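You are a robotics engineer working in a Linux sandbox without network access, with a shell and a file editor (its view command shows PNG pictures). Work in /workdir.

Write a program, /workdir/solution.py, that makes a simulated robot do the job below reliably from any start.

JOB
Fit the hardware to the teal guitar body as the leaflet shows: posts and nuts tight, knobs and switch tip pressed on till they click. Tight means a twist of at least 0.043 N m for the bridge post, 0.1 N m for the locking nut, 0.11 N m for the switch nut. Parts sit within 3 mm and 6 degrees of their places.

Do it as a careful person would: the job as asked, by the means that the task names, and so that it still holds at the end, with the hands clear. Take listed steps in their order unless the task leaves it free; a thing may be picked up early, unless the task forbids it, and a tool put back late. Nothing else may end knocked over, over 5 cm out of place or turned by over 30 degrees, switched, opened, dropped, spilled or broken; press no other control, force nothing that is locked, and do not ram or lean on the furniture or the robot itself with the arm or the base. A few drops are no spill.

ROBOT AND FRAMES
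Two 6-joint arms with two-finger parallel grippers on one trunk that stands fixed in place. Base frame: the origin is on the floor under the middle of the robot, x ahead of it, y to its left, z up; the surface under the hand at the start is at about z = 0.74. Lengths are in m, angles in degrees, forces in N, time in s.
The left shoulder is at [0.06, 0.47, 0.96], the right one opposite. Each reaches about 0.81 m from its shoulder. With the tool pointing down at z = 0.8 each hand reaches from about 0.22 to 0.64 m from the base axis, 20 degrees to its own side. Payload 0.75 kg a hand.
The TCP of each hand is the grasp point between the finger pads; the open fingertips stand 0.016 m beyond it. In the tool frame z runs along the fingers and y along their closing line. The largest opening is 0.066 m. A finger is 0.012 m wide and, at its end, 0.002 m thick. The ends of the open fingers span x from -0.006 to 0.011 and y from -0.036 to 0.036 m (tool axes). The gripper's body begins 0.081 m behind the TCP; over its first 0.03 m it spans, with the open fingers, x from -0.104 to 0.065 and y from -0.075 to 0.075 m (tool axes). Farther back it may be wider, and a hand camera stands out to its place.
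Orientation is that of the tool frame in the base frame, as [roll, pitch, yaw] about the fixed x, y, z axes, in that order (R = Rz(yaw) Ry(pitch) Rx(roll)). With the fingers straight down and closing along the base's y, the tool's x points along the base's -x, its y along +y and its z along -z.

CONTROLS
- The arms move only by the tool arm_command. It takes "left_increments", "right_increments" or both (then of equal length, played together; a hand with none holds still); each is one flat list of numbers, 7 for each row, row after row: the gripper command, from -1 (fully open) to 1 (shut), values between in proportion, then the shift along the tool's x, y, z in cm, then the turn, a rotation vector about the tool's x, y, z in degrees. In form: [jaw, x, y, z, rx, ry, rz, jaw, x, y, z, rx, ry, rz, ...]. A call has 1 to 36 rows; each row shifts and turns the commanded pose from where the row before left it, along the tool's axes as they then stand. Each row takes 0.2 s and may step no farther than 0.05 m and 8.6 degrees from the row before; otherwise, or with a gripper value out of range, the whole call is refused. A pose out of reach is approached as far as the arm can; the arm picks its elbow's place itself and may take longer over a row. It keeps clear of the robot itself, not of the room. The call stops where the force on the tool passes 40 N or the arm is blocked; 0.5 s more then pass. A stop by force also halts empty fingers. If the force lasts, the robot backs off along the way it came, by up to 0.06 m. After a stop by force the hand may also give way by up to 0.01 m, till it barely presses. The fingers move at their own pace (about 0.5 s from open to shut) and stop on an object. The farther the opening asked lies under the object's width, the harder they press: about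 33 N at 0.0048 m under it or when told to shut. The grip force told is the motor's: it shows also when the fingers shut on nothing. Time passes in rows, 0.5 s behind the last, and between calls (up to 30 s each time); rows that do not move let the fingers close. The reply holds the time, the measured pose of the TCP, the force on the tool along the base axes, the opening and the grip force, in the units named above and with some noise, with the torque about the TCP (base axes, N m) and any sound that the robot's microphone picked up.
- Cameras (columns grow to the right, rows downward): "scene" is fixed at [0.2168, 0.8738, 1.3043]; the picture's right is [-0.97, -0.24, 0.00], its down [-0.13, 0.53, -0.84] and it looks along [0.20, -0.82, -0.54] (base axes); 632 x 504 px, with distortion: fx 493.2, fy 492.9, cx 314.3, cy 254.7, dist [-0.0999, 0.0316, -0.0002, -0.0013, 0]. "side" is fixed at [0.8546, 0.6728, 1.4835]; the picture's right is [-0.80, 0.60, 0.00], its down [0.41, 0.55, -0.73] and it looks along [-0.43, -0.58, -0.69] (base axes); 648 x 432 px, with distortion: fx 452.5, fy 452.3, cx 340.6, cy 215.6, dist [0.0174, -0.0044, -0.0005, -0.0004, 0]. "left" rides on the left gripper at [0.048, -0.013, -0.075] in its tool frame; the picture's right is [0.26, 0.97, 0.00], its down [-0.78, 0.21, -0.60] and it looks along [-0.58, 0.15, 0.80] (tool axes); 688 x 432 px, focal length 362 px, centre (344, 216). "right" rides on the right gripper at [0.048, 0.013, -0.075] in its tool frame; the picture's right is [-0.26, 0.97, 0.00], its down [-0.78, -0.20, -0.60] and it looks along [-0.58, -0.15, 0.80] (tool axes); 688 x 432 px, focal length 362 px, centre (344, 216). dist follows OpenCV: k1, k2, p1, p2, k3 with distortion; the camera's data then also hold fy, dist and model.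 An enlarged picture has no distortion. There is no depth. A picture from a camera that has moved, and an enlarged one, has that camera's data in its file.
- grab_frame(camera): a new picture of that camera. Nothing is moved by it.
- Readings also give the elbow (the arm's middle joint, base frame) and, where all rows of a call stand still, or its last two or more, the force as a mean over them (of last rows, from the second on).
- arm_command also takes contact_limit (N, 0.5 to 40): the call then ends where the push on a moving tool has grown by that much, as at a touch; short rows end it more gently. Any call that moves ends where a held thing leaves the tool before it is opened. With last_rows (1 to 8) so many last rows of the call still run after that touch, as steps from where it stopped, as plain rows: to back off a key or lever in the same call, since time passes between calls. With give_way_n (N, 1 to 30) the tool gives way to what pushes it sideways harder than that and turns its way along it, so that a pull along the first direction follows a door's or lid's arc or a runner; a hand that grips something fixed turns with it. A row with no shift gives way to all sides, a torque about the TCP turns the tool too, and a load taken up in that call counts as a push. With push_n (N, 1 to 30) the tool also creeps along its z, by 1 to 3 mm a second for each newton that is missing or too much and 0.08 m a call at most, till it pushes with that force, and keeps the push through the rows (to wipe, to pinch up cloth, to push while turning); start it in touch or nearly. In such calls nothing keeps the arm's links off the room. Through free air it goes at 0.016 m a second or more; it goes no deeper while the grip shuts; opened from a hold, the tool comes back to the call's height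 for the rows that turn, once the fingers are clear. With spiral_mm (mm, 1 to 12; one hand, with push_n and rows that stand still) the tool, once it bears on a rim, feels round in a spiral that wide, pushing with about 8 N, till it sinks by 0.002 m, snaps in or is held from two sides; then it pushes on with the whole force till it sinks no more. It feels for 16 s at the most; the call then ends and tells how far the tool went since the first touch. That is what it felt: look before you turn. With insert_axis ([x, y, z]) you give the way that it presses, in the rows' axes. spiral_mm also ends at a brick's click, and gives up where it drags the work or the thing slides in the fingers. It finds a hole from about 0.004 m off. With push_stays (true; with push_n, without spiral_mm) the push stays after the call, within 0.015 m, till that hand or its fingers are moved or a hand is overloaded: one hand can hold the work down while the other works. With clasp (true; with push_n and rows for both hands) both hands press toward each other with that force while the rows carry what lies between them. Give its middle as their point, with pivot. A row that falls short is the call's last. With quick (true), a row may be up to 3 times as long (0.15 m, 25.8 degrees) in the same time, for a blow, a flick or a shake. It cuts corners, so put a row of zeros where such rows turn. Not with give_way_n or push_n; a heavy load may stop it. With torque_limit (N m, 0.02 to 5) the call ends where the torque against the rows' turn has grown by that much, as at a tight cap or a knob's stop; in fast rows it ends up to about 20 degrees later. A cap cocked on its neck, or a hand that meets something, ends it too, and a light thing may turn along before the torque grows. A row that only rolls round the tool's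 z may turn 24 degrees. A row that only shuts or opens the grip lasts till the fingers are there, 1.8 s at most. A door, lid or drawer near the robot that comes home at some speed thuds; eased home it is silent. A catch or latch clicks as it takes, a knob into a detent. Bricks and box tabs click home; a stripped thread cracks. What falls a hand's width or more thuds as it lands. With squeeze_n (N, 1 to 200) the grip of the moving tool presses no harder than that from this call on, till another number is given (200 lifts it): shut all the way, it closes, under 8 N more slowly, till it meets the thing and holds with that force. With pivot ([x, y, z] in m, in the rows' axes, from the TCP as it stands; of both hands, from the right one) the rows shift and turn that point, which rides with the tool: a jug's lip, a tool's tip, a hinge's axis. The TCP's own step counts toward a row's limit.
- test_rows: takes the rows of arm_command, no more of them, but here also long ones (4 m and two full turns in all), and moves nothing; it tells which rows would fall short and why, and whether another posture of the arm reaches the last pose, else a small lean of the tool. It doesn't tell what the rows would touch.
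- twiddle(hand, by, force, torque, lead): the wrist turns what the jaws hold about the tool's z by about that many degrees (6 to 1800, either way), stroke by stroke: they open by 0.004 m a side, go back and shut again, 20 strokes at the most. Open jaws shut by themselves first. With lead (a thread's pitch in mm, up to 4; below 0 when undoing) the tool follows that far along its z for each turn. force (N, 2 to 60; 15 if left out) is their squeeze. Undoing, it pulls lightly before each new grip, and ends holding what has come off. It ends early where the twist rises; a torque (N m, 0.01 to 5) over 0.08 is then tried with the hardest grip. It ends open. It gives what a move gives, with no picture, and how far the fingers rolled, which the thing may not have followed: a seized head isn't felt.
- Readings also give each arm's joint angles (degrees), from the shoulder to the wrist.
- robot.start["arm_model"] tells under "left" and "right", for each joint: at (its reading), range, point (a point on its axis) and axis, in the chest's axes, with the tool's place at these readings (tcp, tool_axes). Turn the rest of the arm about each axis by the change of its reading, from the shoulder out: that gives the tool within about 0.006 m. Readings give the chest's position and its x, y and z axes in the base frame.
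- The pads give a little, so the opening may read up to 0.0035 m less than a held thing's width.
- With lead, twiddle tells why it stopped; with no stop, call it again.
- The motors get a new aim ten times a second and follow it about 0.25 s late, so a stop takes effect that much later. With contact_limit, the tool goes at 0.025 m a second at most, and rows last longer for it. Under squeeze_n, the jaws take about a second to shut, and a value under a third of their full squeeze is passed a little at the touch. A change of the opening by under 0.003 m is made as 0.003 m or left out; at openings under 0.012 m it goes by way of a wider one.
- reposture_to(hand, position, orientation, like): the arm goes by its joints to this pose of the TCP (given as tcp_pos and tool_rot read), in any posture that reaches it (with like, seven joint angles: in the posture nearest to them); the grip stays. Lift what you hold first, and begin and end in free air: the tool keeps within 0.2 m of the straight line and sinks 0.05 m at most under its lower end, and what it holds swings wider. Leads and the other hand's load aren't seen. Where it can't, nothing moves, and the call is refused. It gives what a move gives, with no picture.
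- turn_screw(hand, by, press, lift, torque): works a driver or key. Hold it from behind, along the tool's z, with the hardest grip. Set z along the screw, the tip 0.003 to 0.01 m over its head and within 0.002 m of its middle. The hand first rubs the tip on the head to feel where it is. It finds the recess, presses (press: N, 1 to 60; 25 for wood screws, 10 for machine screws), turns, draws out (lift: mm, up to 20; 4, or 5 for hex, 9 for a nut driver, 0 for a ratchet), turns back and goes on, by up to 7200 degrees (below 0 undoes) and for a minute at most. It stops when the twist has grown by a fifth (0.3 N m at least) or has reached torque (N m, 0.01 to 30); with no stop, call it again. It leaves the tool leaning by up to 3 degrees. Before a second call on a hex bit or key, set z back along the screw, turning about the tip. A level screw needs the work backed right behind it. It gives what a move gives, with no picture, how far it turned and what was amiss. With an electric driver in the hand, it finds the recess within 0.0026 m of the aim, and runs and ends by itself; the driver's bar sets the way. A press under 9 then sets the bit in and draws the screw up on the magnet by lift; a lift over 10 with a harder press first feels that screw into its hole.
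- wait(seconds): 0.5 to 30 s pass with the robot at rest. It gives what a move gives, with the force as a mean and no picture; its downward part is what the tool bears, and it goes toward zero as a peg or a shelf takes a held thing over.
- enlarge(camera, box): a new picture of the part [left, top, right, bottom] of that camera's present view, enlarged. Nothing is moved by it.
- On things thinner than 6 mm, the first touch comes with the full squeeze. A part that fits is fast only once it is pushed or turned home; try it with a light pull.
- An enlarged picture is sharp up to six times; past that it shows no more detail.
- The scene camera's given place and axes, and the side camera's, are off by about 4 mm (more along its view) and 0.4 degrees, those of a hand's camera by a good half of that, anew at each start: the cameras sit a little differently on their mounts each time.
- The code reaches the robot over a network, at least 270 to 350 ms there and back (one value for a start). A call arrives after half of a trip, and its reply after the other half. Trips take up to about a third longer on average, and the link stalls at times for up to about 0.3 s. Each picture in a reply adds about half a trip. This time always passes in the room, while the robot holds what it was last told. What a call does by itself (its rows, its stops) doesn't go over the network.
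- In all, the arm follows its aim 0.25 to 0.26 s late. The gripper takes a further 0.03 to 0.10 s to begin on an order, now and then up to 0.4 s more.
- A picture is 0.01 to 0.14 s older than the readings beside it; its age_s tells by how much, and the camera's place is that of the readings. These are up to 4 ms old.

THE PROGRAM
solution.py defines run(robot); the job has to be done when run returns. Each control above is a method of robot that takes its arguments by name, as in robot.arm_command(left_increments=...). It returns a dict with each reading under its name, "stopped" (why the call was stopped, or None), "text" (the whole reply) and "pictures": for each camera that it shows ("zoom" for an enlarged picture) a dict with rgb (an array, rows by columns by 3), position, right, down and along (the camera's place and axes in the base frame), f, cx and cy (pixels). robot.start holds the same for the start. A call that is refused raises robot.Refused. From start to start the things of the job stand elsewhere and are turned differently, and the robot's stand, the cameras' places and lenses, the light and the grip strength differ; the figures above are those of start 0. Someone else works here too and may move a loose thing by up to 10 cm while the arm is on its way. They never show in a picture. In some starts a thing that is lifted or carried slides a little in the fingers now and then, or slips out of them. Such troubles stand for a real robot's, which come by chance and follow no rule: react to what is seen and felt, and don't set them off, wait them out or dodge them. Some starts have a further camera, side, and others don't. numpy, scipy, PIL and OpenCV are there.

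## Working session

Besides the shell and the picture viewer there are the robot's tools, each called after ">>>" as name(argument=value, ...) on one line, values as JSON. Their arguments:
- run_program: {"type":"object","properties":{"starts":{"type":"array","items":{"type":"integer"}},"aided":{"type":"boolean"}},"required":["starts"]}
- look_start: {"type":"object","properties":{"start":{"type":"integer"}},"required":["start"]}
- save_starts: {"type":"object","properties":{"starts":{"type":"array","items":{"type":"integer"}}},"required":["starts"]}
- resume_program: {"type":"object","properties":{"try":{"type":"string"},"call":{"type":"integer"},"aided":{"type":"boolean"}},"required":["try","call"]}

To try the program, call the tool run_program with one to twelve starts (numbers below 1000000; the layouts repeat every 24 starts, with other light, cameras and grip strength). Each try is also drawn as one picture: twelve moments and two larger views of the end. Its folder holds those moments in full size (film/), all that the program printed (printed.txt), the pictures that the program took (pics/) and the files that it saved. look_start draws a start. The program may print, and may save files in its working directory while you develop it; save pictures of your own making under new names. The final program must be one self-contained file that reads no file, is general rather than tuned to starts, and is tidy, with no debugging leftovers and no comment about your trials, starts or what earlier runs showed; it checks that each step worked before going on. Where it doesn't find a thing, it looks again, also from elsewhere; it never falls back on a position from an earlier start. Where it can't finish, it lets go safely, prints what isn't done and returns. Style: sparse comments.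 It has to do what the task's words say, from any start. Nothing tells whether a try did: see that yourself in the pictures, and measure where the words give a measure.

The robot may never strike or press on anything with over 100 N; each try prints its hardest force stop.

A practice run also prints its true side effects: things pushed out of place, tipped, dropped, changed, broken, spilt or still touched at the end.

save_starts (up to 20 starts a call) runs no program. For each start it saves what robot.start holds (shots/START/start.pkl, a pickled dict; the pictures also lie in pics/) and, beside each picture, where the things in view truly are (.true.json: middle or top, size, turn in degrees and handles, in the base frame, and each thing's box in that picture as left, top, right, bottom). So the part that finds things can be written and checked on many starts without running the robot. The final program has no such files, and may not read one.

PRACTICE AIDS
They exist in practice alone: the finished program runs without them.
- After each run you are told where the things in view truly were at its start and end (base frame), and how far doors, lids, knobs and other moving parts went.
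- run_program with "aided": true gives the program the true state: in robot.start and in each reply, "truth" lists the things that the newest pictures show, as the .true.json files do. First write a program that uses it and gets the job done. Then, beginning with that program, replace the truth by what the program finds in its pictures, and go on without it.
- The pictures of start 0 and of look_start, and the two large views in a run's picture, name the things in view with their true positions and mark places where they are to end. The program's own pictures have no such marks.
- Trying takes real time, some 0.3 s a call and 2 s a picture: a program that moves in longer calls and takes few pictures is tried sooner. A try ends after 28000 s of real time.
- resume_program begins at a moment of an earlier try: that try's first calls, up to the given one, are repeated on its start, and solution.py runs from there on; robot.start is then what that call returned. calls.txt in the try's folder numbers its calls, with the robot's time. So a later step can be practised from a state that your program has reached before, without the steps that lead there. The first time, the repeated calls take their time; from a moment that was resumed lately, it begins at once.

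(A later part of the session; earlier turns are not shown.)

View /workdir/pics/t.png

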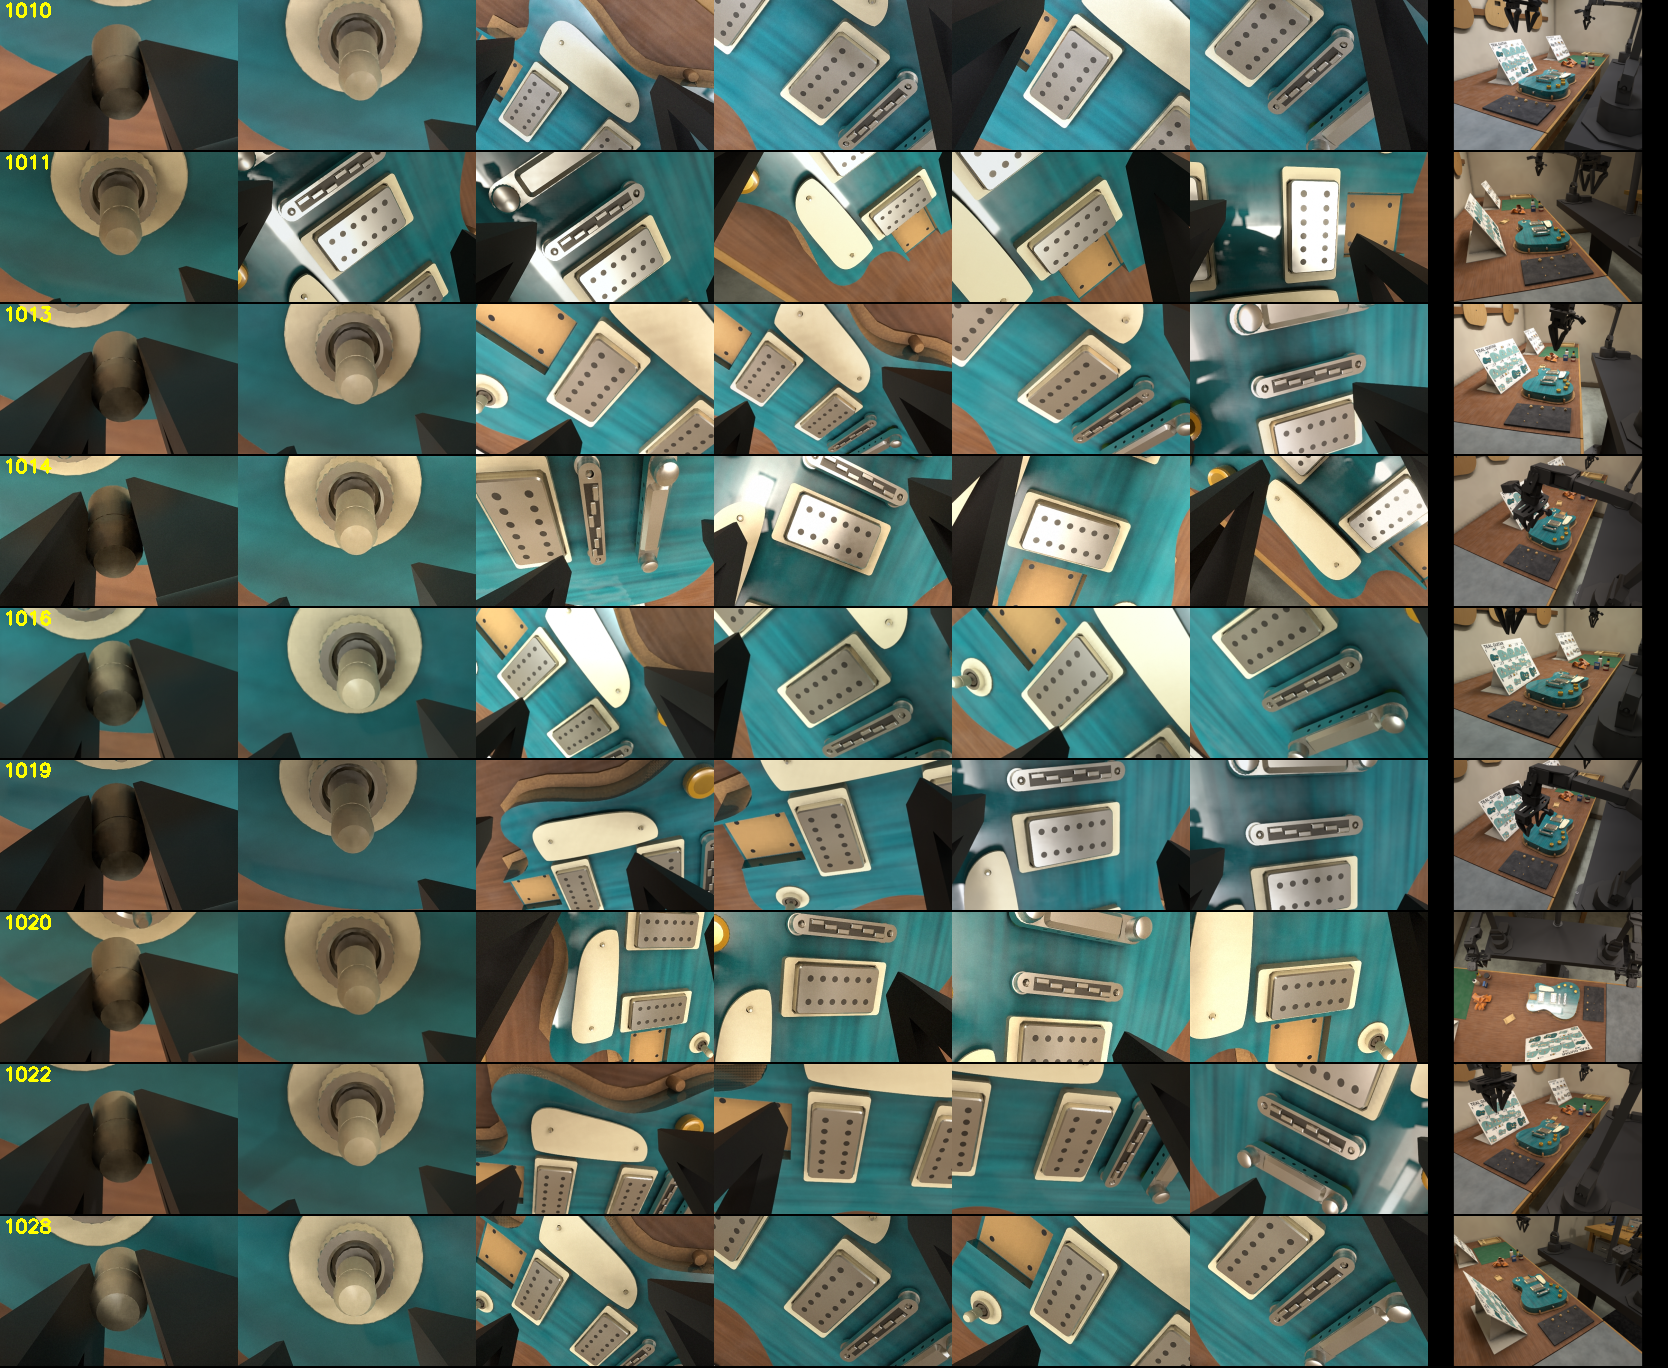

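```bash
cd /workdir; cat > /tmp/kn.py <<'E'
import glob,cv2,numpy as np
ims=[]
for d in sorted(glob.glob('/workdir/runs/03[78]_start*')):
    im=cv2.imread(sorted(glob.glob(d+'/film/*.png'))[-1]); h=cv2.cvtColor(im,cv2.COLOR_BGR2HSV)
    m=np.uint8((h[...,0]>80)&(h[...,0]<105)&(h[...,1]>70)); m=cv2.morphologyEx(m,cv2.MORPH_CLOSE,np.ones((9,9)))
    n,l,s,c=cv2.connectedComponentsWithStats(m); k=1+s[1:,4].argmax(); x,y,w,hh=s[k,:4]
    r=int(max(w,hh)*.62)+6; cx,cy=x+w//2,y+hh//2
    p=cv2.copyMakeBorder(im,r,r,r,r,0)[cy:cy+2*r,cx:cx+2*r]; p=cv2.resize(p,(330,330),interpolation=cv2.INTER_CUBIC)
    p=np.uint8(255*(p/255)**.75); cv2.putText(p,d[-4:],(3,18),0,.7,(0,255,255),2); ims.append(p)
ims.append(ims[0]*0)
cv2.imwrite('/workdir/pics/knobs.png',np.vstack([np.hstack(ims[i:i+5]) for i in range(0,15,5)]))
E
python /tmp/kn.py; grep -n "#" solution.py | grep -v "# ------" | head; grep -n -i "trial\|start [0-9]\|debug\|earlier run" solution.py | head; cat runs/03[78]_start*/printed.txt | sort | uniq -c | sort -rn
python - <<'E'
import glob,re
d='/workdir/runs/037_start1006'
C=[l.split() for l in open(d+'/calls.txt')]
print(' '.join('%s:%s'%(c[0],c[1].split('.')[0]) for c in C if c[3]=='grab_frame' and float(c[1])>420))
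E
```

```text
25:SETBACKS = Trouble, ValueError, IndexError  # the last two where a search comes up empty
731:WASHER.cloud += UP * 1.5 * MM  # a thin part that the fingers must stay well above
759:# The body's own frame lies on its top between the bushings, with y toward its tail.
780:# The mat's own frame lies on its top under the washer's stand.
     14 All parts are fitted.
      6 the bridge post is not where it was; trying again
      2 the finger guard has shifted in the fingers; trying again
      1 the tailpiece has shifted in the fingers; trying again
      1 the switch nut has shifted in the fingers; trying again
      1 the switch nut did not catch; trying again
      1 the spacer has shifted in the fingers; trying again
      1 the pickup ring is not where it was; trying again
      1 the hand did not get there; trying again
      1 the bridge post did not catch; trying again
      1 the arm was stopped on its way; trying again
      1 something is in the way; trying again
850:1722 852:1726 854:1730 856:1735
```

View /workdir/pics/knobs.png

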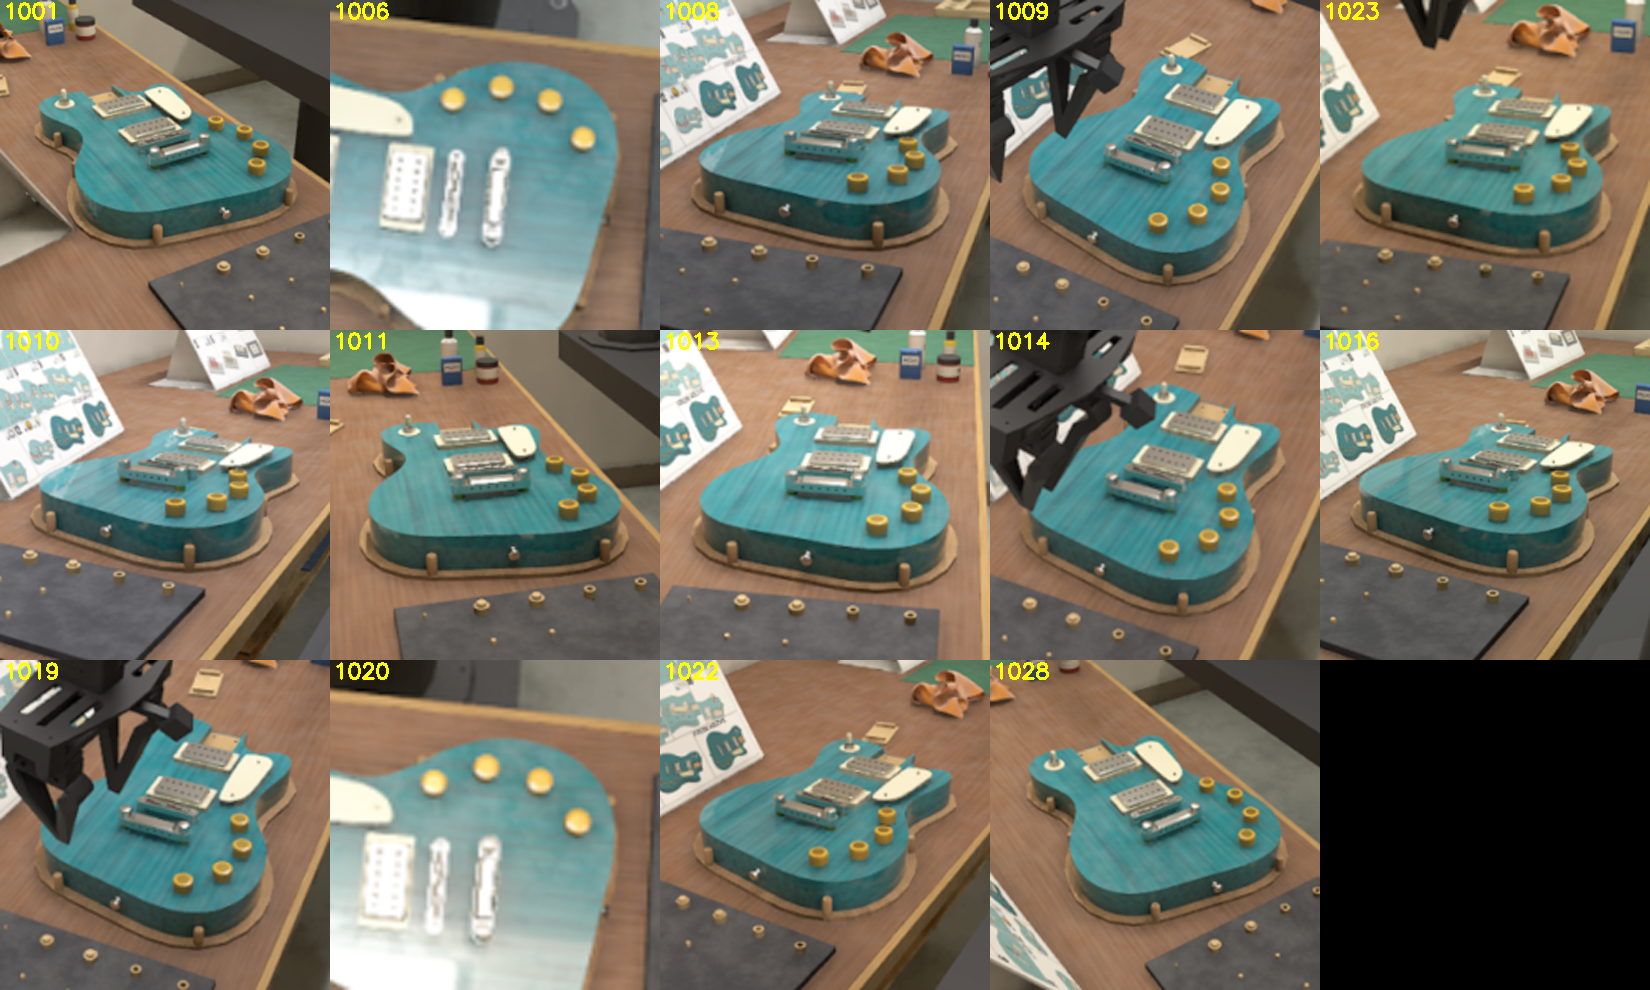

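```bash
cd /workdir; pkill -f rss037; python - <<'E'
import glob,cv2,numpy as np,re
d='/workdir/runs/037_start1006'
T={int(l.split()[0]):float(l.split()[1]) for l in open(d+'/calls.txt')}
F=sorted((int(re.findall(r'\d+',f.split('/')[-1])[0]),f) for f in glob.glob(d+'/pics/*.png'))
ims=[]
for n,f in F:
    if 985<T.get(n,0)<1290:
        im=cv2.resize(cv2.imread(f),(240,150),interpolation=cv2.INTER_AREA); im=np.uint8(255*(im/255)**.7)
        cv2.putText(im,'%d %.0fs'%(n,T[n]),(3,15),0,.5,(0,255,255),2); ims.append(im)
while len(ims)%7: ims.append(ims[0]*0)
cv2.imwrite('/workdir/pics/t1006.png',np.vstack([np.hstack(ims[i:i+7]) for i in range(0,len(ims),7)]))
E
md5sum solution.py
```

```text
a6f25ec4ee67fb1a6b02afca7da0a4b6  solution.py
```

View /workdir/pics/t1006.png

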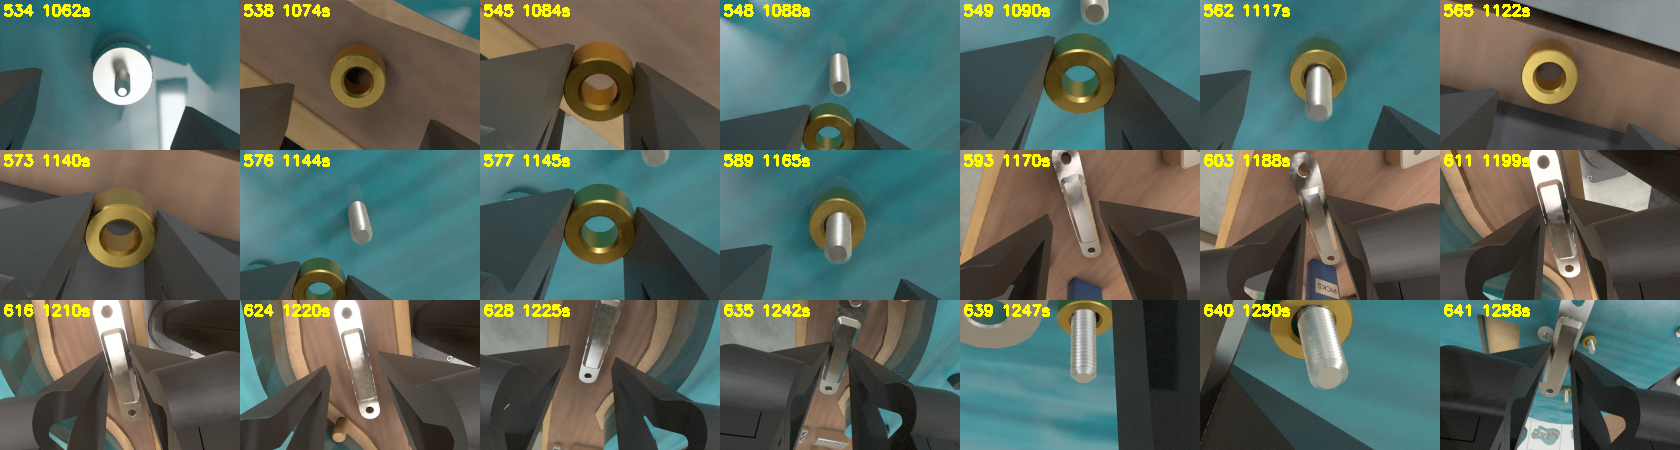

